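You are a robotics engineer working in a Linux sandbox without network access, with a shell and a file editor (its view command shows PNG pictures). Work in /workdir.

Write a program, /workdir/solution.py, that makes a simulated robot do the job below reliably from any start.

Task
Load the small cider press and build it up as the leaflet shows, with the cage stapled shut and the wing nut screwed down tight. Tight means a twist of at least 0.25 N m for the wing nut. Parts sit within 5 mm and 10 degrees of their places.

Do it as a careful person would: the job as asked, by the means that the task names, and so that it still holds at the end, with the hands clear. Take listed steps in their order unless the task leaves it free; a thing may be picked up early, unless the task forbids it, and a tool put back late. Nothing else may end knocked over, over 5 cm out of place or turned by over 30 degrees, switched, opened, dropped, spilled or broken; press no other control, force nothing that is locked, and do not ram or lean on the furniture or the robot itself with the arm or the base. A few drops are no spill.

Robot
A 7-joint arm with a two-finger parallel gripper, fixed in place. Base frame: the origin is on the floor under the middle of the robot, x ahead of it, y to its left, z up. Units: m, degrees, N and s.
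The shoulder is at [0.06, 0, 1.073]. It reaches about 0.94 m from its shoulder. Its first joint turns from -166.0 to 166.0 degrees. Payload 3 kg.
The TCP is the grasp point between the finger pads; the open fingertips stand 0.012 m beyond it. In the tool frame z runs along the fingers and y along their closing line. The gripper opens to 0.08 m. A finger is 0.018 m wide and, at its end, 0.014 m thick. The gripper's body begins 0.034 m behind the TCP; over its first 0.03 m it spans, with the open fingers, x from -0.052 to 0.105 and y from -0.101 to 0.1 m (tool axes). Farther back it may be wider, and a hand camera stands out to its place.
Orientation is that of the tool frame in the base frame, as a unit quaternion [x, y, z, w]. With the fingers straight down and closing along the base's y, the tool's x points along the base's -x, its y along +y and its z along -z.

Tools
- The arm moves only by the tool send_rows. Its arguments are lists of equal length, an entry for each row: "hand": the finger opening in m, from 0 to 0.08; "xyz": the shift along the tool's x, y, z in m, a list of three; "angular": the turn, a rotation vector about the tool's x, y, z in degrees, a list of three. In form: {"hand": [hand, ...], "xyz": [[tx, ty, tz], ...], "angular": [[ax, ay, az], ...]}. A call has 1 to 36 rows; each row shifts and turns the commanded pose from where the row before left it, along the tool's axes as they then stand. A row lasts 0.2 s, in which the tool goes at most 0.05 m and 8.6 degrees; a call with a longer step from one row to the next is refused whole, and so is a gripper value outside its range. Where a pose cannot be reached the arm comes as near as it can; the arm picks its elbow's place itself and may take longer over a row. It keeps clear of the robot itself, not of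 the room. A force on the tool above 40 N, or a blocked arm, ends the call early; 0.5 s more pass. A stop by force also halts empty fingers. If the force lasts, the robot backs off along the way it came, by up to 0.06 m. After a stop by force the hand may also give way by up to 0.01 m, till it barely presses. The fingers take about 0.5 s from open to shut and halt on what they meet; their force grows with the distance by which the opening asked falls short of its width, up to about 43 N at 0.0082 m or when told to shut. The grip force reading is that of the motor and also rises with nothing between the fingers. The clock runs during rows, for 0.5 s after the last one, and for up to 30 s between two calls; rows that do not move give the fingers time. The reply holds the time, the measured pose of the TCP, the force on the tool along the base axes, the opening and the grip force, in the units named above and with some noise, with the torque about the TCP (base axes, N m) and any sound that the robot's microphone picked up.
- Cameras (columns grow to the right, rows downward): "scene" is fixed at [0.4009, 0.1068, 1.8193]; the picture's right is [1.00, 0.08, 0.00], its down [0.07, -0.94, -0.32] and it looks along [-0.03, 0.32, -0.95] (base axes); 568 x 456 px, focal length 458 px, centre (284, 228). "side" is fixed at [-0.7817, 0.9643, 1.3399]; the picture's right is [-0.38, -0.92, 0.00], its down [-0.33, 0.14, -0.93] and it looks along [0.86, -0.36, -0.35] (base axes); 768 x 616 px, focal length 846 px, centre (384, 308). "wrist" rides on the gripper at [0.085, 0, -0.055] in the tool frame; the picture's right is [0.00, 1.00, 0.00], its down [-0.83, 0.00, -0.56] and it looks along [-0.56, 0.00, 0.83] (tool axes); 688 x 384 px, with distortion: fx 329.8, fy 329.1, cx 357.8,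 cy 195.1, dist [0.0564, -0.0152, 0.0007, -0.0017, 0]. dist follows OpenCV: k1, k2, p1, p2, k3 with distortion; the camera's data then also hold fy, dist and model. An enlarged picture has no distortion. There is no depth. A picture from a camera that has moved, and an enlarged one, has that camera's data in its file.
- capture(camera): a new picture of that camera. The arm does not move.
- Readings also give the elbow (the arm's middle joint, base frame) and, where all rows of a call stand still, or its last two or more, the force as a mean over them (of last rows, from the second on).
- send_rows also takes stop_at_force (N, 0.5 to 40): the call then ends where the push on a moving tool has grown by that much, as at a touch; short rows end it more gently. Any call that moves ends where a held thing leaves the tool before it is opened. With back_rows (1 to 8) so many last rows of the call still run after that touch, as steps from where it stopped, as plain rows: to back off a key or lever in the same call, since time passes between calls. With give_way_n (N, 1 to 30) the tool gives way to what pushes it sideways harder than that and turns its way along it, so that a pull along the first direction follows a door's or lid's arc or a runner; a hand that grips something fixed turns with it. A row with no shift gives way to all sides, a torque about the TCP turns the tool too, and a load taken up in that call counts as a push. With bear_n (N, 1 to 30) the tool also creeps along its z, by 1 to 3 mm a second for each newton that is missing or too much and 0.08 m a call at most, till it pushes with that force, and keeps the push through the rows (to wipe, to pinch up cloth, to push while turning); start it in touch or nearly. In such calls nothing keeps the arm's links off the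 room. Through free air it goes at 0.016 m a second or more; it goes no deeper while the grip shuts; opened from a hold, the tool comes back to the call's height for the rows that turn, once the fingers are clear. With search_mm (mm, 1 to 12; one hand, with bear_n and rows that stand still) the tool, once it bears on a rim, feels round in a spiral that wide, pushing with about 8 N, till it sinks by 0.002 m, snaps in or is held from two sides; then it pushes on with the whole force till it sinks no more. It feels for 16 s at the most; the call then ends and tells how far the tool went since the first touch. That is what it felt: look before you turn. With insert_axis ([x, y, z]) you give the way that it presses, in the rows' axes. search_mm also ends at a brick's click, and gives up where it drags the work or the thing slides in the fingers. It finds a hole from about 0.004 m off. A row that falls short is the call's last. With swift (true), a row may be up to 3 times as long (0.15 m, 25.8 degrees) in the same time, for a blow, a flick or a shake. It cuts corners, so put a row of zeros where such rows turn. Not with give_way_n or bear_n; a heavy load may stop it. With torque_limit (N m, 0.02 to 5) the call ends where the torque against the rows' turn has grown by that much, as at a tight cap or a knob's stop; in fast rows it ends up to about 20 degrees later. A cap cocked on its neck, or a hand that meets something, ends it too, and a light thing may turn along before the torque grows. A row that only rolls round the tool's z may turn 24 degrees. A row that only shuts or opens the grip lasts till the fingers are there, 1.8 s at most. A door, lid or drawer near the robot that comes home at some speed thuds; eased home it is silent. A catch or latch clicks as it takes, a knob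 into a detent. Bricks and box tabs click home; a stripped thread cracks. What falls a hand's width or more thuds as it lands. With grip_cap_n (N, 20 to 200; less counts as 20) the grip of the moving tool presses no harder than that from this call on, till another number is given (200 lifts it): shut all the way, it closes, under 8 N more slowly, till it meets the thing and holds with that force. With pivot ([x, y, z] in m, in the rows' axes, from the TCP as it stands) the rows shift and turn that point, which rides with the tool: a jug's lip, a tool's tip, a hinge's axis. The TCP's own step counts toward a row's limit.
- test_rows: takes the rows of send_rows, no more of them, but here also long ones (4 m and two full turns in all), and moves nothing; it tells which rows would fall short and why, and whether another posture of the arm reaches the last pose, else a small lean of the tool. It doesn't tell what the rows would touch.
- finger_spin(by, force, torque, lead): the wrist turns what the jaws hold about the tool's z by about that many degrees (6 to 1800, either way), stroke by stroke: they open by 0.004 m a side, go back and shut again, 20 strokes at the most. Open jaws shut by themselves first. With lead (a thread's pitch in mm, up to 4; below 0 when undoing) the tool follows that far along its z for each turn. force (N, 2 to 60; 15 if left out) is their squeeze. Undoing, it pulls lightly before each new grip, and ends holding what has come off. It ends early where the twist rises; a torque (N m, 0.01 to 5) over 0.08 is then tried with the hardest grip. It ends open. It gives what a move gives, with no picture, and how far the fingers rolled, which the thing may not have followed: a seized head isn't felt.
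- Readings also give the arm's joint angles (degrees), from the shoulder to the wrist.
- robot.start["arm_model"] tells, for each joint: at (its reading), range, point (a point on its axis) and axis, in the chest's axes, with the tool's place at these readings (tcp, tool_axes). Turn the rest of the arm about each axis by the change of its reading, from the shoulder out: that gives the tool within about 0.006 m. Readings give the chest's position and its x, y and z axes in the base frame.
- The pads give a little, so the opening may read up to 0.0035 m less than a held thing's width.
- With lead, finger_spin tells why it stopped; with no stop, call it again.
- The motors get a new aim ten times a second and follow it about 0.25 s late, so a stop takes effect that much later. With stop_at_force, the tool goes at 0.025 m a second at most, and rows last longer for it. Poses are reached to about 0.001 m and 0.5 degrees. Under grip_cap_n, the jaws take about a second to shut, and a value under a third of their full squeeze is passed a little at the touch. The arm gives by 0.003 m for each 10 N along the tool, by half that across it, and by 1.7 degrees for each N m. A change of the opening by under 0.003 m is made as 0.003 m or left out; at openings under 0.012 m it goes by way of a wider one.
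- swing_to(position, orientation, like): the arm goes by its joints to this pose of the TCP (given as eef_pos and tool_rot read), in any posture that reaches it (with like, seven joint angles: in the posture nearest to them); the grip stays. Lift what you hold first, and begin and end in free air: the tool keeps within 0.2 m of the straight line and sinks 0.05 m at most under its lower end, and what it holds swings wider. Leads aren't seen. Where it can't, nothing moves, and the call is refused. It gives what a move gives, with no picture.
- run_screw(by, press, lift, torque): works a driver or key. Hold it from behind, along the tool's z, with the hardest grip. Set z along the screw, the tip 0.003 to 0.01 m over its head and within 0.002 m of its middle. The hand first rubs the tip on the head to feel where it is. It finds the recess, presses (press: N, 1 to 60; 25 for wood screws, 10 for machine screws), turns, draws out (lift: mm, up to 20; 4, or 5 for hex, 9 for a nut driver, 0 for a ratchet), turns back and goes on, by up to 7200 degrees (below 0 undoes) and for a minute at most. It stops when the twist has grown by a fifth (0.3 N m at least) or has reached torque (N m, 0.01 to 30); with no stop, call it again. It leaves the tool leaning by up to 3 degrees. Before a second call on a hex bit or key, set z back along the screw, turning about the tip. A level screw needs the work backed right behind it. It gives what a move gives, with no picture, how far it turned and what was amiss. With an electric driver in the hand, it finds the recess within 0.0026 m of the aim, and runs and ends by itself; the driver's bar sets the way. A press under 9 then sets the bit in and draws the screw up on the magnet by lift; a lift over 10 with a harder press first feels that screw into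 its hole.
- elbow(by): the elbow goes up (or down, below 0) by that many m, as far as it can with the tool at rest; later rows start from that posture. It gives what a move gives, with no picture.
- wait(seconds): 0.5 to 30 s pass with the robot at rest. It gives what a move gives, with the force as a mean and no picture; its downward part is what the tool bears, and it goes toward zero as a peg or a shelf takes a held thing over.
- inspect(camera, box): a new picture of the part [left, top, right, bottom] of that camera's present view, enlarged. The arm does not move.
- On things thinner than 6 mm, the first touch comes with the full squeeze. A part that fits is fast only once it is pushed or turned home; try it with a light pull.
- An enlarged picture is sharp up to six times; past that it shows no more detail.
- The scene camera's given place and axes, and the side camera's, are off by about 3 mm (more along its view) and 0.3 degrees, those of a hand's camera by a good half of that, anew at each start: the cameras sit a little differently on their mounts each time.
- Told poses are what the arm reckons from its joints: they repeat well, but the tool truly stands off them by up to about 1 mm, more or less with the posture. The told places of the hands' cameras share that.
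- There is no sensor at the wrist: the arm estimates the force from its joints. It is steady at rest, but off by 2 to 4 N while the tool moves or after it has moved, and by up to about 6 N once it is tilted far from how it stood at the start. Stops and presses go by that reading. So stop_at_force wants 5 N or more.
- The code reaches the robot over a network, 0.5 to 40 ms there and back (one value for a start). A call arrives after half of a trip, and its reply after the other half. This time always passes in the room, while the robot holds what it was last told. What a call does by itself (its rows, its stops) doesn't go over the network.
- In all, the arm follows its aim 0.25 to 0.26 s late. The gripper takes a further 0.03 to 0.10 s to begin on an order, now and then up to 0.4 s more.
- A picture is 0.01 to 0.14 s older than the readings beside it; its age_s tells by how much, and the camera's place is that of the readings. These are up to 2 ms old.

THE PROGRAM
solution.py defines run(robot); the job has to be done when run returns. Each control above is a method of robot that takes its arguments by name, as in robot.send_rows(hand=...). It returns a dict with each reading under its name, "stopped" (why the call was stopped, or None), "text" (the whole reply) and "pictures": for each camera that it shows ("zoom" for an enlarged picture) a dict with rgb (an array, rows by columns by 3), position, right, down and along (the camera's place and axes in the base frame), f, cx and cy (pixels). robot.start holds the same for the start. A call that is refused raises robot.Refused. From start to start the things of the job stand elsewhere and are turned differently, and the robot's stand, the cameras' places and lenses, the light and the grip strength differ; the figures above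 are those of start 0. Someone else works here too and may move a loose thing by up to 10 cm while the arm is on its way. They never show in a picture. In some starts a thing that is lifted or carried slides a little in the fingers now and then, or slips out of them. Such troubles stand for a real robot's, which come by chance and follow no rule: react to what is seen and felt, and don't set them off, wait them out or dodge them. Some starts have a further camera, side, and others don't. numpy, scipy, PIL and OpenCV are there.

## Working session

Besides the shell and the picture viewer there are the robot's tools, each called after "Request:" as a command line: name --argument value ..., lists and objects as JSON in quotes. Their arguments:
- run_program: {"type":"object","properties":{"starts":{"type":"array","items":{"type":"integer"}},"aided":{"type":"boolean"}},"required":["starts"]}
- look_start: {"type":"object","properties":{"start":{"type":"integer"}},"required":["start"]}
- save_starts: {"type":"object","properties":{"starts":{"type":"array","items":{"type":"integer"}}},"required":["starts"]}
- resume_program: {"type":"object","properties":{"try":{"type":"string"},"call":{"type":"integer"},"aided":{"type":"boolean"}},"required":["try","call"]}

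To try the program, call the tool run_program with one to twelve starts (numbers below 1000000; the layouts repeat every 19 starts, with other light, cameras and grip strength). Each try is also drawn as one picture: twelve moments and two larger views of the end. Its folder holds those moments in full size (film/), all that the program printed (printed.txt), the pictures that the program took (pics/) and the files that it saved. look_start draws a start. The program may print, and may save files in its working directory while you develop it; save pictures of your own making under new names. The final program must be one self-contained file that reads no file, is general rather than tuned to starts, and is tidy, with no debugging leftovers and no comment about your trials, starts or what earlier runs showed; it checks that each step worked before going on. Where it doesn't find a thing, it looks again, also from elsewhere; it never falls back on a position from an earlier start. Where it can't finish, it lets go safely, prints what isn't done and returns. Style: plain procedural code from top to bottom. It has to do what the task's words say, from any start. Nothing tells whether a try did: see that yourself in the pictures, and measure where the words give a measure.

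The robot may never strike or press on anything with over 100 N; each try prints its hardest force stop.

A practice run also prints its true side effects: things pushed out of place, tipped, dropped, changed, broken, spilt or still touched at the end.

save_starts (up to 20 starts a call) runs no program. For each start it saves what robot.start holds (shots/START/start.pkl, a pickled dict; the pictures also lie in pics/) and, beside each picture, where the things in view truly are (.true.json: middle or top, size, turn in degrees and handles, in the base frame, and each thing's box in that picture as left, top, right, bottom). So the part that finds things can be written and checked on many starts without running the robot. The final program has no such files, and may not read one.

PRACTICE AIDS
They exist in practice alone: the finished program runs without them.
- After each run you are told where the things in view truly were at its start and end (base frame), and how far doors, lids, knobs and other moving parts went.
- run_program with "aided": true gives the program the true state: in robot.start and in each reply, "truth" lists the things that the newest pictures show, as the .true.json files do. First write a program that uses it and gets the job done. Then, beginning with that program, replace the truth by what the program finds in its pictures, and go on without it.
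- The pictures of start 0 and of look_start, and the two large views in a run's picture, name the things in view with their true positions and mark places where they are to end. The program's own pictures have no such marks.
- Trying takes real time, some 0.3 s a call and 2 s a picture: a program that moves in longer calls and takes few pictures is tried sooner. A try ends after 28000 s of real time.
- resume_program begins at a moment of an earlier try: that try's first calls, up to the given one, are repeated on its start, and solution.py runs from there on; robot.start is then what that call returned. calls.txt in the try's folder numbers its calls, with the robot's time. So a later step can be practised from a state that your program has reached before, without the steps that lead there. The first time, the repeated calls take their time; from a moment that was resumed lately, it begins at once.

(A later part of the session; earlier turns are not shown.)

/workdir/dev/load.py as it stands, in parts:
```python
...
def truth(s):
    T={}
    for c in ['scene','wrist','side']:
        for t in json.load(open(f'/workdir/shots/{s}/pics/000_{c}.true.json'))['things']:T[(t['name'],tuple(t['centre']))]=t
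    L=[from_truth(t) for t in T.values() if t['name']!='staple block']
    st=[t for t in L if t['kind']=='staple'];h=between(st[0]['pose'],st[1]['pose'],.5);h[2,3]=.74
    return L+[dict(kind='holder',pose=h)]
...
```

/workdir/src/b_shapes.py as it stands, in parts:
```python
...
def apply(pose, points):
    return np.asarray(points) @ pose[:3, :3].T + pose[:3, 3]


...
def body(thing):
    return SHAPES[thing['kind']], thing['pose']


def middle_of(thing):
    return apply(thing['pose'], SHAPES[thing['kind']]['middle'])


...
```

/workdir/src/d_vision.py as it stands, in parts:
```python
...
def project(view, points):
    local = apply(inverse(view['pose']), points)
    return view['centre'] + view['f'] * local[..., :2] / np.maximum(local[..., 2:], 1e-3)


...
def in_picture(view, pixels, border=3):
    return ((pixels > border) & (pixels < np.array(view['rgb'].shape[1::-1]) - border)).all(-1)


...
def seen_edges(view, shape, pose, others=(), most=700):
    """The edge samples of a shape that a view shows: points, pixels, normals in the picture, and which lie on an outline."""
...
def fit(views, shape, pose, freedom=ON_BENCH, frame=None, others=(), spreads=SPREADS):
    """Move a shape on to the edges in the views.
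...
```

```bash
cd /workdir && cat src/c_arm.py src/d_vision.py dev/load.py dev/t_collect.py
```

```text
# ---------------------------------------------------------------- the arm

def read_arm(w, reply):
    """Take the readings of a reply into the world's state."""
    tool = shift(*reply['eef_pos'])
    tool[:3, :3] = Rotation.from_quat(reply['tool_rot']).as_matrix()
    w.update(tool=tool, joints=np.array(reply['joint angles'], float), width=reply['grip_width'],
             force=np.array(reply.get('mean force', reply['force']), float), moment=np.array(reply['moment'], float),
             stopped=reply['stopped'], said=reply['text'])


def arm_chain(start):
    """Joint axes and tool pose in the base frame, at the readings of the start."""
    model = start['arm_model']
    chest = shift(*start['chest position'])
    chest[:3, :3] = np.array(start['chest axes']).T
    tool = shift(*model['tcp'])
    tool[:3, :3] = Rotation.from_matrix(np.array(model['tool_axes']).T).as_matrix()
    return dict(at=np.array(model['at']), limits=np.array(model['range']), points=apply(chest, model['point']),
                axes=unit(np.array(model['axis']) @ chest[:3, :3].T), tool=chest @ tool)


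def forward(chain, joints):
    """Tool pose, and the point and axis of each joint, at these joint angles."""
    rotation, offset = np.eye(3), np.zeros(3)
    points, axes = np.empty((7, 3)), np.empty((7, 3))
    for i, angle in enumerate(np.radians(joints - chain['at'])):
        points[i], axes[i] = rotation @ chain['points'][i] + offset, rotation @ chain['axes'][i]
        rotation = rotation @ cv2.Rodrigues(chain['axes'][i] * angle)[0]
        offset = points[i] - rotation @ chain['points'][i]
    moved = shift(*offset)
    moved[:3, :3] = rotation
    return moved @ chain['tool'], points, axes


def solve_joints(chain, pose, joints, swivel=0.8):
    """Joint angles near the given ones that reach a pose with some room to spare, or None."""
    if wrist_distance(chain, pose) > 0.7165:
        return None
    low, high = chain['limits'].T + np.array([[6], [-6]])
    low[3] = 33
    joints, ease = np.clip(joints, low, high), np.array([1, 1, swivel, 1, 1, 1, 1])
    for _ in range(40):
        now, points, axes = forward(chain, joints)
        twist = cv2.Rodrigues(pose[:3, :3] @ now[:3, :3].T)[0].ravel()
        error = np.r_[pose[:3, 3] - now[:3, 3], 0.3 * twist]
        if np.linalg.norm(error) < 0.0005:
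            return joints
        jacobian = np.vstack([np.cross(axes, now[:3, 3] - points).T, 0.3 * axes.T]) * ease
        step = jacobian.T @ np.linalg.solve(jacobian @ jacobian.T + 2e-5 * np.eye(6), error) * ease
        joints = np.clip(joints + np.degrees(step) / max(1, np.abs(step).max() / 0.35), low, high)
    return None


def wrist_distance(chain, pose):
    """The least distance from the shoulder to the wrist joint with the tool at a pose."""
    behind = inverse(pose)[:3] @ np.r_[chain['points'][0], 1] - [0, 0, -0.207]
    return np.hypot(np.hypot(behind[0], behind[1]) - 0.088, behind[2])


def bearing(chain, point):
    """Direction and level distance of a point from the shoulder."""
    x, y = (point - chain['points'][0])[:2]
    return np.degrees(np.arctan2(y, x)), np.hypot(x, y)


def elbow_aside(chain, joints):
    """How far the elbow stands from the upright plane through the shoulder and the wrist."""
    points = forward(chain, joints)[1]
    return abs((points[3] - points[0]) @ turn(z=bearing(chain, points[4])[0])[:3, 1])


def twist_and_lean(pose):
    """Split a tool's orientation into a yaw and a lean from straight down."""
    axis = np.cross([0, 0, -1], pose[:3, 2])
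    lean = unit(axis) * np.degrees(np.arccos(np.clip(-pose[2, 2], -1, 1)))
    yaw = yaw_of(turn(*-lean) @ pose)
    return yaw, turn(z=-yaw)[:3, :3] @ lean


def tool_pose(point, yaw, lean=0.0):
    """The tool at a point, its x towards yaw; a lean above 0 lifts the camera's side."""
    return shift(*point) @ turn(z=yaw) @ turn(x=180) @ turn(y=lean)


def posture(chain, pose):
    """The usual posture for a pose, elbow up, or None where it is out of reach."""
    azimuth = bearing(chain, apply(pose, [0, 0, -0.207]))[0]
    roll = wrap(225 + azimuth - twist_and_lean(pose)[0]) - 45
    for seed in [roll] + ([roll - 360 * np.sign(roll + 45)] if abs(roll + 45) > 150 else []):
        joints = solve_joints(chain, pose, np.array([azimuth, 35, 0, 90, 0, 55, seed]), swivel=0.2)
        if joints is not None and elbow_aside(chain, joints) < 0.08:
            return joints
    return None


def arm_clearance(chain, joints, obstacles, most):
    """The least gap between the forearm and wrist, taken as a row of balls, and the obstacles or the bench."""
    _, points, axes = forward(chain, joints)
    line = points[4] + np.outer([0, 0.07, 0.14, 0.21, 0.28], unit(points[3] - points[4]))
    side = np.outer([1, 1, 0.8, 0.3, 0], axes[5]) * 0.07
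    balls = np.vstack([line, line + side, line - side, points[6] - 0.107 * axes[6]])
    for shape, pose in obstacles:
        local = apply(inverse(pose), balls)
        if np.linalg.norm(local - shape['middle'], axis=1).min() < shape['radius'] + 0.065 + most:
            nearest = np.linalg.norm(local[:, None] - shape['probes'][::4], axis=2).min()
            if shape['radius'] > 0.2:
                nearest = min(nearest, gap_to_points(shape, local, 0.1))
            most = min(most, nearest - 0.062)
    return min(most, balls[:, 2].min() - BENCH - 0.065)


def send(w, poses, opening=None, **options):
    """Send one row for each pose. Returns False if the call was stopped."""
    if opening is not None:
        w['opening'] = float(np.clip(opening, 0, 0.08))
    for first in range(0, len(poses), 36):
        rows = poses[first:first + 36]
        steps = [inverse(a) @ b for a, b in zip([w['aim']] + rows, rows)]
        read_arm(w, w['robot'].send_rows(hand=[w['opening']] * len(steps), xyz=[s[:3, 3].tolist() for s in steps],
                                         angular=[rotation_of(s).tolist() for s in steps], **options))
        distance, angle = apart(rows[-1], w['tool'])
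        if w['stopped'] or distance > 0.012 or angle > 4:
            w['aim'] = w['tool']
            return False
        w['aim'] = rows[-1]
    return True


def move(w, poses, step=0.04, opening=None, **options):
    """Go through the poses in even rows of at most this length. Returns False if stopped on the way."""
    poses = [w['aim']] + list(poses)
    lengths = [max(d / step, a / min(8, 2 + 200 * step)) for d, a in map(apart, poses, poses[1:])]
    rows, done = [], 0
    for i in range(1, len(poses)):
        bends = i == len(poses) - 1 or unit(poses[i][:3, 3] - poses[i - 1][:3, 3]) @ unit(poses[i + 1][:3, 3] - poses[i][:3, 3]) < 0.95
        if bends:
            marks = np.r_[0, np.cumsum(lengths[done:i])] + 1e-9 * np.arange(i - done + 1)
            count = max(1, int(np.ceil(marks[-1] - 1e-6)))
            for place in np.interp(np.arange(1, count + 1) * marks[-1] / count, marks, np.arange(done, i + 1)):
                k = min(int(place), i - 1)
                rows.append(between(poses[k], poses[k + 1], place - k))
            done = i
    return send(w, rows, opening, **options)


def settle(w, tolerance=0.0005):
    """In free air, take up what is left between the pose aimed at and the one reached."""
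    goal = w['aim']
    for _ in range(3):
        distance, angle = apart(goal, w['tool'])
        if distance < tolerance and angle < 0.35:
            break
        w['aim'] = between(goal, w['tool'], 0.8)
        send(w, [goal, goal])
    w['aim'] = goal


def set_fingers(w, opening, **options):
    send(w, [w['aim']], opening, **options)


def obstacles_of(w, without=()):
    return [body(t) for t in w['things'] if t is not w['held'] and not any(t is other for other in without)]


def carried(w, tool, opening=None):
    """The gripper and what it holds, with the tool at a pose."""
    bodies = gripper(tool, max(w['width'], w['opening']) if opening is None else opening)
    if w['held']:
        bodies.append((SHAPES[w['held']['kind']], tool @ w['held']['in_hand']))
    return bodies


def level_way(w, goal, goal_joints, pull, turning):
    """Poses from here to above the goal: a line pulled towards the shoulder, with the turn made in a part of it."""
    chain, start = w['chain'], w['aim']
    (yaw0, lean0), (yaw1, lean1) = twist_and_lean(start), twist_and_lean(goal)
    (azimuth0, radius0), (azimuth1, radius1) = bearing(chain, start[:3, 3]), bearing(chain, goal[:3, 3])
    free = azimuth1 - azimuth0 - (goal_joints[6] - w['joints'][6])
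    change = free + wrap(yaw1 - yaw0 - free)
    count = int(max(apart(start, goal)[0] / 0.025, max(abs(change), np.linalg.norm(lean1 - lean0)) / 12 / np.ptp(turning), pull / 0.01, 2))
    poses = []
    for share in np.linspace(0, 1, count + 1):
        point = between(start, goal, share)[:3, 3]
        azimuth, radius = bearing(chain, point)
        wanted = max(radius - pull * min(1, 4 * share, 4 - 4 * share), min(radius, 0.5), min(0.42, radius0, radius1))
        point[:2] += (wanted - radius) * turn(z=azimuth)[:2, 0]
        part = np.interp(share, turning, [0, 1])
        yaw = yaw0 + part * (change - azimuth1 + azimuth0) + azimuth - azimuth0
        poses.append(shift(*point) @ turn(z=yaw) @ turn(*(lean0 + part * (lean1 - lean0))) @ turn(x=180))
    return poses


def find_way(w, goal, goal_joints, opening=None):
    """A way to the goal that rises only as far as it must to clear everything, or None."""
    chain, obstacles, margin = w['chain'], obstacles_of(w), 0.016
    for pull, turning in ((0, (0, 1)), (0, (0.5, 1)), (0, (0, 0.5)), (0.12, (0.2, 0.8)), (0.3, (0.25, 0.75))):
        poses = level_way(w, goal, goal_joints, pull, turning)
        heights, joints, floor = [], w['joints'], min(poses[0][2, 3], goal[2, 3])
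        for pose in poses:
            pose[2, 3] = max(floor, heights[-1] - 0.06) if heights else pose[2, 3]
            while pose[2, 3] < 1.3:
                bodies = carried(w, pose, opening)
                if lowest(bodies) >= margin and clearance(bodies, obstacles, margin) >= margin:
                    reached = solve_joints(chain, pose, joints)
                    if reached is not None and arm_clearance(chain, reached, obstacles, margin) >= margin:
                        joints = reached
                        break
                pose[2, 3] += 0.015
            else:
                break
            heights.append(pose[2, 3])
        if len(heights) < len(poses) or abs(joints[6] - goal_joints[6]) > 90:
            continue
        heights[-1] = max(heights[-1], goal[2, 3])
        heights = np.max([heights, heights[:1] + heights[:-1], heights[1:] + heights[-1:]], axis=0)
        heights = np.minimum(np.maximum.accumulate(heights), np.maximum.accumulate(heights[::-1])[::-1])
        joints = w['joints']
        for pose, height in zip(poses, heights):
            pose[2, 3] = height
            joints = joints if joints is None else solve_joints(chain, pose, joints)
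        if joints is not None:
            return poses + [goal]
    return None


def travel(w, goal, opening=None):
    """Go to a pose over everything in the way. Returns False if there is no way or the move was stopped."""
    goal_joints = posture(w['chain'], goal)
    widest = None if opening is None else max(opening, w['opening'])
    way = None if goal_joints is None else find_way(w, goal, goal_joints, widest)
    if way is None:
        return False
    step = 0.028 if w['held'] else 0.045
    if opening is not None and abs(opening - w['opening']) > 0.002 and way[0][2, 3] > w['aim'][2, 3] + 0.002:
        if not move(w, way[:1], step):
            return False
        way = way[1:]
    if not move(w, way[:-1], step, opening):
        return False
    if elbow_aside(w['chain'], w['joints']) > 0.08:
        read_arm(w, w['robot'].elbow(by=0.15))
    return move(w, way[-1:], step)


# ---------------------------------------------------------------- pictures

def camera_pose(picture):
    pose = shift(*picture['position'])
    pose[:3, :3] = Rotation.from_matrix(np.c_[picture['right'], picture['down'], picture['along']]).as_matrix()
    return pose


def make_view(w, camera, picture):
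    """A picture with its camera's pose, put right by what is known of that camera's mount."""
    told = camera_pose(picture)
    view = dict(camera=camera, told=told, pose=told @ w['mount_error'][camera], f=picture['f'],
                centre=np.array([picture['cx'], picture['cy']]), rgb=picture['rgb'], hand=[],
                log=cv2.GaussianBlur(np.log(picture['rgb'].astype(np.float32) + 15), (0, 0), 0.7))
    if camera == 'wrist':
        view['tool'] = told @ inverse(w['mount'])
        view['hand'] = fingers(view['tool'], w['width'])
    return view


def project(view, points):
    local = apply(inverse(view['pose']), points)
    return view['centre'] + view['f'] * local[..., :2] / np.maximum(local[..., 2:], 1e-3)


def on_level(view, pixels, z):
    """Where the rays through some pixels meet the level z."""
    flat = (np.atleast_2d(pixels) - view['centre']) / view['f']
    rays = np.c_[flat, np.ones(len(flat))] @ view['pose'][:3, :3].T
    return view['pose'][:3, 3] + rays * (z - view['pose'][2, 3]) / np.minimum(rays[:, 2:], -1e-3)


def in_picture(view, pixels, border=3):
    return ((pixels > border) & (pixels < np.array(view['rgb'].shape[1::-1]) - border)).all(-1)


def enlarge(w, camera, centre, width):
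    """A new picture of a part of a camera's view, so many pixels wide."""
    size = np.array(w['lens'][camera]['rgb'].shape[1::-1])
    span = size * np.clip(width / size[0], 1 / 6, 1)
    corner = np.clip(centre - span / 2, 0, size - span)
    reply = w['robot'].inspect(camera=camera, box=[int(round(v)) for v in (*corner, *(corner + span))])
    return make_view(w, camera, reply['pictures']['zoom'])


def wrist_view(w, points=None, border=25):
    """A picture from the wrist, enlarged about some points if given."""
    lens = w['lens']['wrist']
    size = np.array(lens['rgb'].shape[1::-1])
    if points is None:
        return enlarge(w, 'wrist', size / 2, size[0])
    whole = dict(pose=w['tool'] @ w['mount'], f=lens['f'], centre=np.array([lens['cx'], lens['cy']]))
    pixels = np.clip(project(whole, points), 0, size)
    low, high = pixels.min(0) - border, pixels.max(0) + border
    return enlarge(w, 'wrist', (low + high) / 2, ((high - low) / size).max() * size[0])


def scene_view(w, points):
    """One sharp picture of the part of the scene camera's view that holds the points, joined from enlarged ones."""
    lens = w['lens']['scene']
    size = np.array(lens['rgb'].shape[1::-1])
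    whole = dict(pose=camera_pose(lens), f=lens['f'], centre=np.array([lens['cx'], lens['cy']]))
    pixels = np.clip(project(whole, points), 0, size)
    low, high = pixels.min(0), pixels.max(0)
    scale = (lens['position'][2] - BENCH) / lens['f'] / MM
    span = size / scale
    centre = (whole['centre'] - low) * scale
    joined = np.zeros((*((high - low) * scale).astype(int)[::-1], 3), np.uint8)
    columns, rows = (np.linspace(a + s / 2, b - s / 2, int(np.ceil((b - a) / (0.96 * s)))) for a, b, s in zip(low, high, span))
    for x in columns:
        for y in rows:
            tile = enlarge(w, 'scene', np.array([x, y]), span[0])
            k = lens['f'] * scale / tile['f']
            warp = np.c_[k * np.eye(2), centre - 0.5 - k * (tile['centre'] - 0.5)]
            cv2.warpAffine(tile['rgb'], warp, joined.shape[1::-1], joined, borderMode=cv2.BORDER_TRANSPARENT)
    return make_view(w, 'scene', dict(lens, rgb=joined, f=lens['f'] * scale, cx=centre[0], cy=centre[1]))


# ---------------------------------------------------------------- fitting shapes to edges

def hidden(points, eye, shape, pose):
    """Which points a shape hides from the eye."""
    back = inverse(pose)
    points, eye = apply(back, points), apply(back, eye)
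    rays = unit(eye - points)
    near = np.linalg.norm(np.cross(shape['middle'] - points, rays), axis=1) < shape['radius']
    out = np.zeros(len(points), bool)
    if near.any():
        slope = rays[near] @ shape['planes'][:, :3].T
        slope[np.abs(slope) < 1e-9] = 1e-9
        meet = -(points[near] @ shape['planes'][:, :3].T + shape['planes'][:, 3] + 1e-4) / slope
        enter = np.maximum.reduceat(np.where(slope < 0, meet, 0), shape['first'], axis=1)
        leave = np.minimum.reduceat(np.where(slope > 0, meet, 9), shape['first'], axis=1)
        out[near] = (np.maximum(enter, 0) < leave).any(1)
    return out


def seen_edges(view, shape, pose, others=(), most=700):
    """The edge samples of a shape that a view shows: points, pixels, normals in the picture, and which lie on an outline."""
    eye = view['pose'][:3, 3]
    rays = unit(apply(inverse(pose), eye) - shape['points'])
    left, right = (shape['left'] * rays).sum(1) > 0, (shape['right'] * rays).sum(1) > 0
    index = np.flatnonzero(((left ^ right) | (shape['sharp'] & left)) & (np.abs((shape['along'] * rays).sum(1)) < 0.9))
    index = index[in_picture(view, project(view, apply(pose, shape['points'][index])))]
    index = index[::1 + len(index) // most]
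    for other, other_pose in [(shape, pose), *others]:
        index = index[~hidden(apply(pose, shape['points'][index]), eye, other, other_pose)]
    points = apply(pose, shape['points'][index])
    pixels = project(view, points)
    along = unit(project(view, points + 1e-4 * shape['along'][index] @ pose[:3, :3].T) - pixels)
    return points, pixels, along[:, ::-1] * [-1, 1], (left ^ right)[index]


def nearest_edges(view, pixels, normals, spread):
    """Along each normal, the offset to the picture's nearest strong edge, and its strength from 0 to 1."""
    offsets = np.arange(-3 * spread - 0.5, 3 * spread + 0.51, 0.5)
    profile = 0
    for aside in (-1.5, 0, 1.5):
        places = (pixels + aside * normals[:, ::-1] * [-1, 1] - 0.5)[:, None] + offsets[:, None] * normals[:, None]
        profile = profile + cv2.remap(view['log'], places.astype(np.float32), None, cv2.INTER_LINEAR, borderMode=cv2.BORDER_REPLICATE) / 3
    slope = np.linalg.norm(profile[:, 2:] - profile[:, :-2], axis=2)
    offsets = offsets[1:-1]
    closeness = np.exp(-0.5 * (offsets / spread) ** 2)
    weights = slope ** 3 * closeness + 1e-12
    peak = (slope * closeness).max(1)
    return (weights * offsets).sum(1) / weights.sum(1), peak ** 2 / (peak ** 2 + 0.06 ** 2)


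def edge_terms(view, shape, pose, others, spread):
    """Edge points, the pixels that each goes along its normal per m that it moves, its offset and its weight."""
    points, pixels, normals, _ = seen_edges(view, shape, pose, others)
    if not len(points):
        return points, points, np.zeros(0), np.zeros(0)
    offsets, strength = nearest_edges(view, pixels, normals, spread)
    local = apply(inverse(view['pose']), points)
    slopes = np.c_[normals, -(normals * local[:, :2]).sum(1) / local[:, 2]] * view['f'] / local[:, 2:]
    return points, slopes @ view['pose'][:3, :3].T, offsets, strength / (1 + (2 * offsets / spread) ** 2)


def motion_terms(points, slopes, frame):
    """Pixels per mm of shift and per degree of turn about the axes of a frame."""
    axes = frame[:3, :3]
    return np.c_[slopes @ axes * MM, np.radians(np.cross(points - frame[:3, 3], slopes) @ axes)]


def nudge(change):
    return shift(*(change[:3] * MM)) @ turn(*change[3:])


ON_BENCH = np.array([30, 30, 0.01, 0.01, 0.01, 30])
SPREADS = (6, 4, 3, 2, 2, 1.5, 1.5, 1, 1)


def fit(views, shape, pose, freedom=ON_BENCH, frame=None, others=(), spreads=SPREADS):
    """Move a shape on to the edges in the views.

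    The freedom tells how far it may shift (mm) and turn (degrees) along the axes
    of the frame; without one, these are the base's axes at the shape's middle.
    """
    frame = shift(*apply(pose, shape['middle'])) if frame is None else frame
    relative, total, stiffness = inverse(frame) @ pose, np.zeros(6), 4 / np.asarray(freedom, float) ** 2
    for spread in spreads:
        matrix, vector = np.diag(stiffness), -stiffness * total
        for view in views:
            points, slopes, offsets, weights = edge_terms(view, shape, frame @ relative, [*others, *view['hand']], spread)
            terms = motion_terms(points, slopes, frame)
            matrix, vector = matrix + terms.T @ (terms * weights[:, None]), vector + terms.T @ (weights * offsets)
        change = np.linalg.solve(matrix, vector) * (1.4 if spread > 1.5 else 1)
        frame, total = frame @ nudge(change), total + change
    return frame @ relative


def edge_support(views, shape, pose, others=()):
    """From 0 to 1, how well the pictures bear out a shape's outlines at a pose."""
    marks = []
    for view in views:
        _, pixels, normals, outline = seen_edges(view, shape, pose, [*others, *view['hand']])
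        if outline.any():
            offsets, strength = nearest_edges(view, pixels[outline], normals[outline], 2.5)
            marks += list(strength * np.exp(-0.5 * (offsets / 1.3) ** 2))
    return float(np.sum(marks) / max(len(marks), 40))

import glob,sys,pickle,json
for _f in sorted(glob.glob('/workdir/src/*.py')): exec(compile(open(_f).read(),_f,'exec'))
NAMES={'pulp bundle':('bundle',31),'cage half':('cage',34.4),'cage staple':('staple',0),'half-moon board':('board',31),'press block':('block',0),'pressure plate':('plate',0),'wing nut':('nut',0),'staple block':('holder',0)}
def from_truth(t):
    k,o=NAMES[t['name']]
    return dict(kind=k,pose=shift(t['centre'][0],t['centre'][1],t['foot_top_z'][0]+(0.021 if k=='staple' else 0))@turn(z=t['yaw'])@shift(y=-o*MM))
def truth(s):
    T={}
    for c in ['scene','wrist','side']:
        for t in json.load(open(f'/workdir/shots/{s}/pics/000_{c}.true.json'))['things']:T[(t['name'],tuple(t['centre']))]=t
    L=[from_truth(t) for t in T.values() if t['name']!='staple block']
    st=[t for t in L if t['kind']=='staple'];h=between(st[0]['pose'],st[1]['pose'],.5);h[2,3]=.74
    return L+[dict(kind='holder',pose=h)]
def start(s): return pickle.load(open(f'/workdir/shots/{s}/start.pkl','rb'))
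def run(robot):
    import pickle,time
    st=robot.start
    w=dict(robot=robot,chain=arm_chain(st),lens=st['pictures'],things=[],held=None,opening=0.08,mount_error=dict(scene=np.eye(4),wrist=np.eye(4)))
    read_arm(w,st);w['aim']=w['tool'];w['mount']=inverse(w['tool'])@camera_pose(st['pictures']['wrist'])
    sc=st['pictures']['scene'];aim=sc['position']+sc['along']*(BENCH-sc['position'][2])/sc['along'][2]
    az=bearing(w['chain'],aim)[0];pz=az-100 if az>0 else az+100
    log=open('log.txt','w');t=time.time()
    ok=travel(w,tool_pose(apply(shift(.06,0,1.15)@turn(z=pz),[.42,0,0]),pz+180));print(ok,w['joints'],time.time()-t,file=log)
    V={}
    V['whole']=make_view(w,'scene',robot.capture(camera='scene')['pictures']['scene'])
    V['scene']=scene_view(w,aim+level(circle(0.62),0));print(time.time()-t,file=log)
    L=np.log(V['whole']['rgb'].astype(np.float32)+8);m=cv2.blur(((L[...,0]-L[...,1])>0.7).astype(np.float32),(41,41));y,x=np.unravel_index(m.argmax(),m.shape)
    P=on_level(V['whole'],[x,y],0.79)[0];az=bearing(w['chain'],P)[0]
    def look(P,yaw,lean,d):
        T=tool_pose([0,0,0],yaw,lean);T[:3,3]=P-apply(T@w['mount'],[0,0,d]);ok=travel(w,T);print(ok,w['joints'],np.round(apart(T,w['tool']),4),repr(w['said'][-150:]) if not ok else '',file=log)
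    for i,(yaw,lean) in enumerate([(90,15),(180,10),(270,15)]):
        look(P+[0,0,.03],az+yaw,lean,0.33);V[f'p{i}']=wrist_view(w,np.vstack([P+level(circle(0.1),0),P+[0,0,.16]]),10)
        if i==1:V['f']=wrist_view(w,np.vstack([apply(p,s['corners'][:16]) for s,p in fingers(w['tool'],.08)]),10)
    for i,o in enumerate([-.28,.28]):
        Q=P+turn(z=az+90)[:3,0]*o-[0,0,.05];look(Q,bearing(w['chain'],Q)[0]+180,12,0.45);V[f'w{i}']=wrist_view(w)
    print(time.time()-t,file=log)
    for v in V.values():
        del v['log'];v['hand']=[]
    pickle.dump(dict(V=V,mount=w['mount'],eef=st['eef_pos']),open('views.pkl','wb'));log.close()
```

```bash
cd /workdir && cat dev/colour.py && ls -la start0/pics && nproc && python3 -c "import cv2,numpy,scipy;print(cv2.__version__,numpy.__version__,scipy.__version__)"
```

```text
exec(open('/workdir/dev/load.py').read())
from PIL import Image
print({k:(len(v['points']),len(v['probes']),len(v['planes'])) for k,v in {**SHAPES,'h':HAND,'f':FINGER}.items()})
ims=[]
for s in [0,1,4,12,13,17]:
    c=start(s)['pictures']['scene'];T=truth(s)
    ctr=np.mean([t['pose'][:3,3] for t in T],0)
    def pj(P):
        d=P-c['position'];return np.c_[c['cx']+c['f']*(d@c['right'])/(d@c['along']),c['cy']+c['f']*(d@c['down'])/(d@c['along'])]
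    hull=cv2.convexHull(pj(np.array([t['pose'][:3,3] for t in T])).astype(np.int32));m=np.zeros(c['rgb'].shape[:2],np.uint8);cv2.fillPoly(m,[hull],1)
    L=np.log(cv2.GaussianBlur(c['rgb'].astype(np.float32),(0,0),0.8)+8);F=np.dstack([L[...,0]-L[...,1],L[...,1]-L[...,2],L[...,1]])
    med=np.median(F[m>0],0);F-=med;print(s,med.round(2))
    ims.append(np.clip(np.dstack([128+F[...,0]*500,128+F[...,1]*400,128+F[...,2]*130]),0,255).astype(np.uint8))
Image.fromarray(np.vstack([np.hstack(ims[:3]),np.hstack(ims[3:])])).save('/workdir/a.png')
total 1740
drwxr-xr-x 2 agent agent   4096 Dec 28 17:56 .
drwxr-xr-x 3 agent agent   4096 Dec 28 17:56 ..
-rw-r--r-- 1 agent agent    195 Jan  1  1970 000_scene.json
-rw-r--r-- 1 agent agent 509669 Jan  1  1970 000_scene.png
-rw-r--r-- 1 agent agent    199 Jan  1  1970 000_side.json
-rw-r--r-- 1 agent agent 823787 Jan  1  1970 000_side.png
-rw-r--r-- 1 agent agent    272 Jan  1  1970 000_wrist.json
-rw-r--r-- 1 agent agent 421767 Jan  1  1970 000_wrist.png
2
4.12.0 2.3.5 1.16.1
```

View /workdir/a.png

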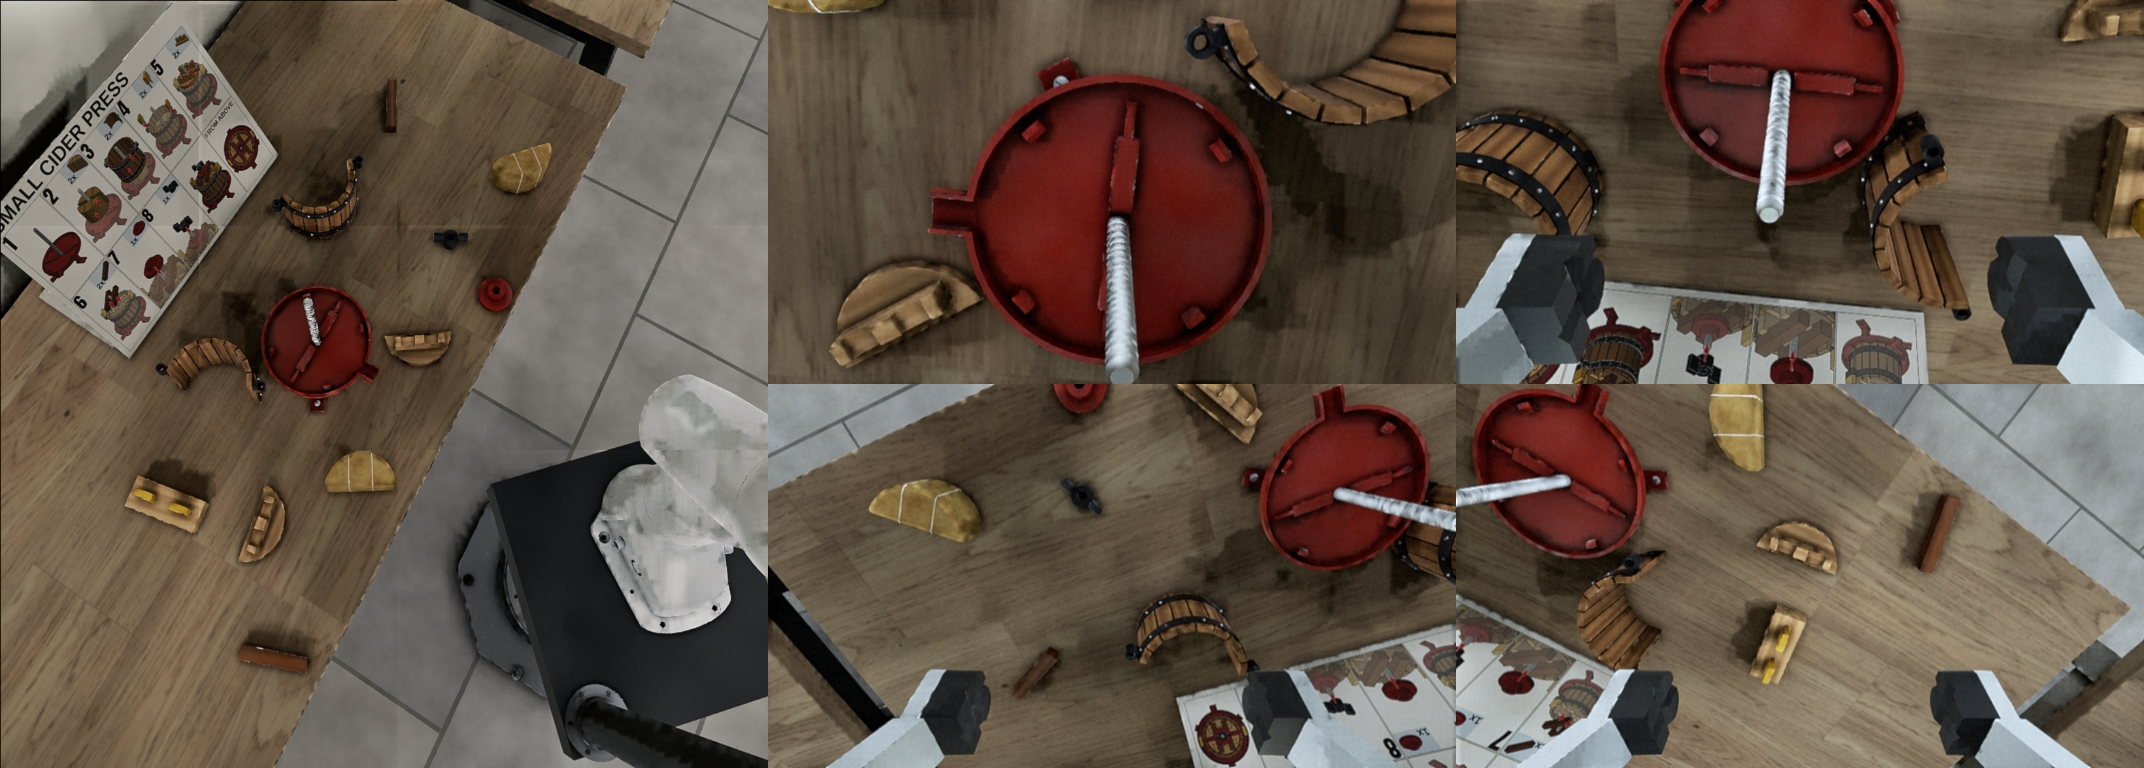

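```bash
cd /workdir && cat >> dev/load.py <<'E'
def views(s):
    f=sorted(glob.glob(f'/workdir/runs/*_start{s}/views.pkl'))[-1];d=pickle.load(open(f,'rb'))
    for v in d['V'].values(): v['log']=cv2.GaussianBlur(np.log(v['rgb'].astype(np.float32)+15),(0,0),0.7)
    return d
def save(name,ims,cols=3,scale=1):
    from PIL import Image
    ims=[cv2.resize(i,None,fx=scale,fy=scale,interpolation=cv2.INTER_AREA) if scale!=1 else i for i in ims]
    H=max(i.shape[0] for i in ims);W=max(i.shape[1] for i in ims);R=-(-len(ims)//cols);o=np.zeros((R*H,cols*W,3),np.uint8)
    for k,i in enumerate(ims):o[k//cols*H:k//cols*H+i.shape[0],k%cols*W:k%cols*W+i.shape[1]]=i
    Image.fromarray(o).save('/workdir/'+name)
def draw(view,bodies,im=None,col=(0,255,0),k=1):
    im=cv2.resize(view['rgb'],None,fx=k,fy=k,interpolation=cv2.INTER_CUBIC) if im is None else im
    for sh,p in bodies:
        px=seen_edges(view,sh,p,most=2000)[1]*k
        for x,y in px.astype(int): im[y,x]=col
    return im
E
python3 -c "
exec(open('/workdir/dev/load.py').read())
ims=[views(s)['V']['scene']['rgb'] for s in [0,2,3,4,8,9,12,13,17]];print([i.shape for i in ims]);save('a.png',ims,3,0.5)"
```

```text
[(1008, 1188, 3), (1105, 1230, 3), (1043, 1183, 3), (1130, 1219, 3), (975, 1171, 3), (1035, 1212, 3), (1018, 1228, 3), (1070, 1211, 3), (1193, 1212, 3)]
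```

View /workdir/a.png

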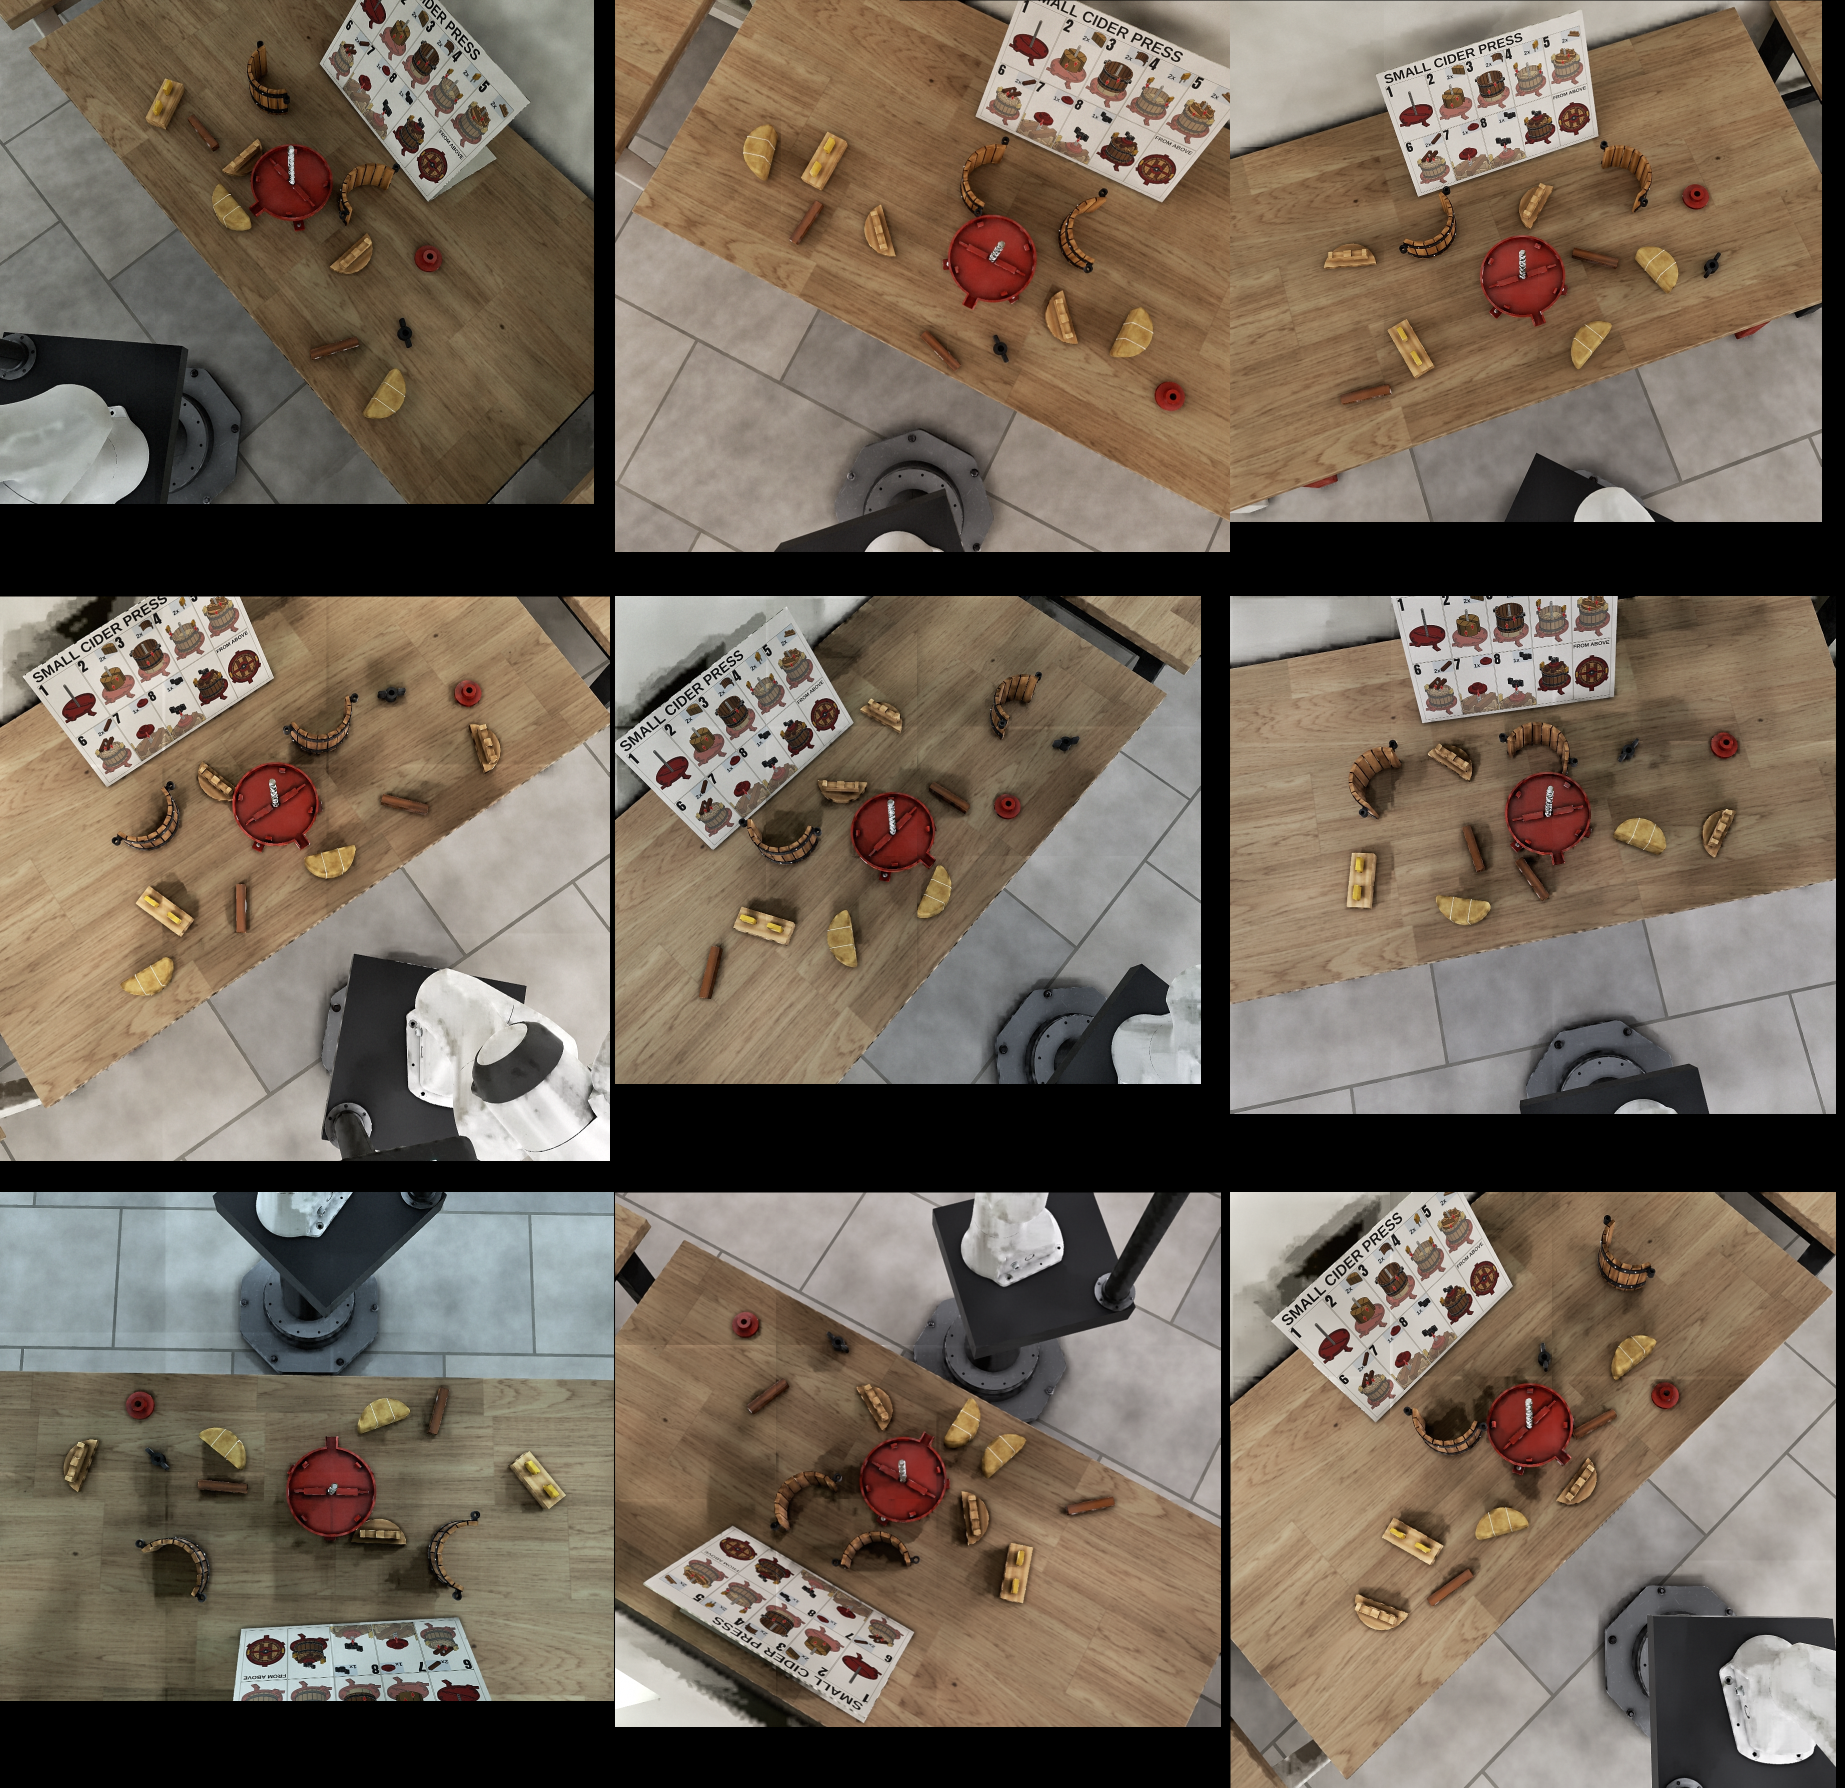

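```bash
cd /workdir && cat > dev/t2.py <<'E'
exec(open('/workdir/dev/load.py').read())
S=[0,1,2,3,4,8,9,12,13,17]
def feat(v):
    L=v['log'];return np.dstack([L[...,0]-L[...,1],L[...,1]-L[...,2],L[...,1]])
def mask(v,sh,p):
    m=np.zeros(v['rgb'].shape[:2],np.uint8)
    for s in sh['solids']: cv2.fillConvexPoly(m,cv2.convexHull(project(v,apply(p,s)).astype(np.int32)),1)
    return m
res={}
for s in S:
    d=views(s);T=truth(s)
    for name in ['scene','w0','w1']:
        v=d['V'][name];F=feat(v)
        m=np.zeros(F.shape[:2],np.uint8);cv2.fillPoly(m,[cv2.convexHull(project(v,np.array([t['pose'][:3,3] for t in T])).astype(np.int32))],1)
        med=np.median(F[m>0],0)
        if name!='w1':print(s,name,med.round(2))
        for t in T:
            sh,p=body(t)
            if not in_picture(v,project(v,apply(p,sh['corners']))).all():continue
            if name!='scene' and project(v,middle_of(t))[1]>270: continue
            p=fit([v],sh,p,spreads=(4,3,2,1.5)) if t['kind']!='staple' else p
            if t['kind']=='staple': sh=dict(solids=sh['solids'][:1])
            mm=cv2.erode(mask(v,sh,p),np.ones((3,3)))>0
            if mm.sum()>5:res.setdefault((t['kind'],name[0]),[]).append(np.median(F[mm],0)-med)
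for k in sorted(res):
    a=np.array(res[k]);print(k,len(a),'min',a.min(0).round(2),'med',np.median(a,0).round(2),'max',a.max(0).round(2))
E
time python3 dev/t2.py
```

```text
0 scene [0.19 0.3  4.4 ]
0 w0 [0.21 0.29 4.39]
1 scene [0.19 0.25 4.42]
1 w0 [0.14 0.2  4.42]
2 scene [0.28 0.32 4.65]
2 w0 [0.26 0.29 4.58]
3 scene [0.24 0.3  4.67]
3 w0 [0.18 0.26 4.65]
4 scene [0.21 0.26 4.79]
4 w0 [0.17 0.24 4.71]
8 scene [0.16 0.21 4.63]
8 w0 [0.17 0.21 4.45]
9 scene [0.18 0.21 4.64]
9 w0 [0.17 0.21 4.37]
12 scene [0.08 0.19 4.61]
12 w0 [0.18 0.23 4.32]
13 scene [0.22 0.24 4.49]
13 w0 [0.22 0.25 4.25]
17 scene [0.21 0.24 4.62]
17 w0 [0.23 0.22 4.48]
('block', 's') 20 min [ 0.11  0.02 -0.51] med [ 0.21  0.08 -0.32] max [ 0.27  0.18 -0.06]
('block', 'w') 15 min [ 0.15  0.04 -0.39] med [ 0.21  0.12 -0.26] max [0.24 0.17 0.02]
('board', 's') 20 min [ 0.02  0.1  -0.39] med [0.07 0.13 0.06] max [0.13 0.16 0.44]
('board', 'w') 16 min [ 0.02  0.12 -0.27] med [0.06 0.15 0.14] max [0.09 0.16 0.37]
('bundle', 's') 20 min [-0.05  0.21  0.23] med [-0.01  0.25  0.38] max [0.03 0.28 0.56]
('bundle', 'w') 12 min [-0.06  0.2   0.36] med [-0.03  0.25  0.5 ] max [0.03 0.28 0.65]
('cage', 's') 20 min [ 0.06 -0.01 -0.49] med [ 0.12  0.1  -0.28] max [ 0.16  0.22 -0.11]
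('cage', 'w') 13 min [ 0.09  0.08 -0.3 ] med [ 0.12  0.17 -0.24] max [ 0.16  0.26 -0.01]
('holder', 's') 10 min [-0.03  0.1   0.32] med [0.01 0.12 0.45] max [0.05 0.15 0.56]
('holder', 'w') 9 min [-0.03  0.12  0.37] med [-0.01  0.13  0.5 ] max [0.03 0.14 0.64]
('nut', 's') 10 min [-0.2  -0.27 -1.07] med [-0.19 -0.23 -0.91] max [-0.12 -0.14 -0.67]
('nut', 'w') 8 min [-0.2  -0.26 -1.08] med [-0.19 -0.23 -0.96] max [-0.18 -0.21 -0.81]
('plate', 's') 10 min [ 0.52 -0.18 -0.94] med [ 0.77 -0.11 -0.81] max [ 0.86 -0.06 -0.59]
('plate', 'w') 6 min [ 0.54 -0.18 -0.73] med [ 0.7  -0.12 -0.65] max [ 0.77 -0.11 -0.48]
('staple', 's') 20 min [-0.09  0.22  0.1 ] med [0.02 0.54 0.46] max [0.1  0.68 0.7 ]
('staple', 'w') 16 min [-0.07  0.56  0.25] med [-0.03  0.6   0.6 ] max [0.06 0.65 0.86]
real	0m2.753s
user	0m2.794s
sys	0m0.156s
```

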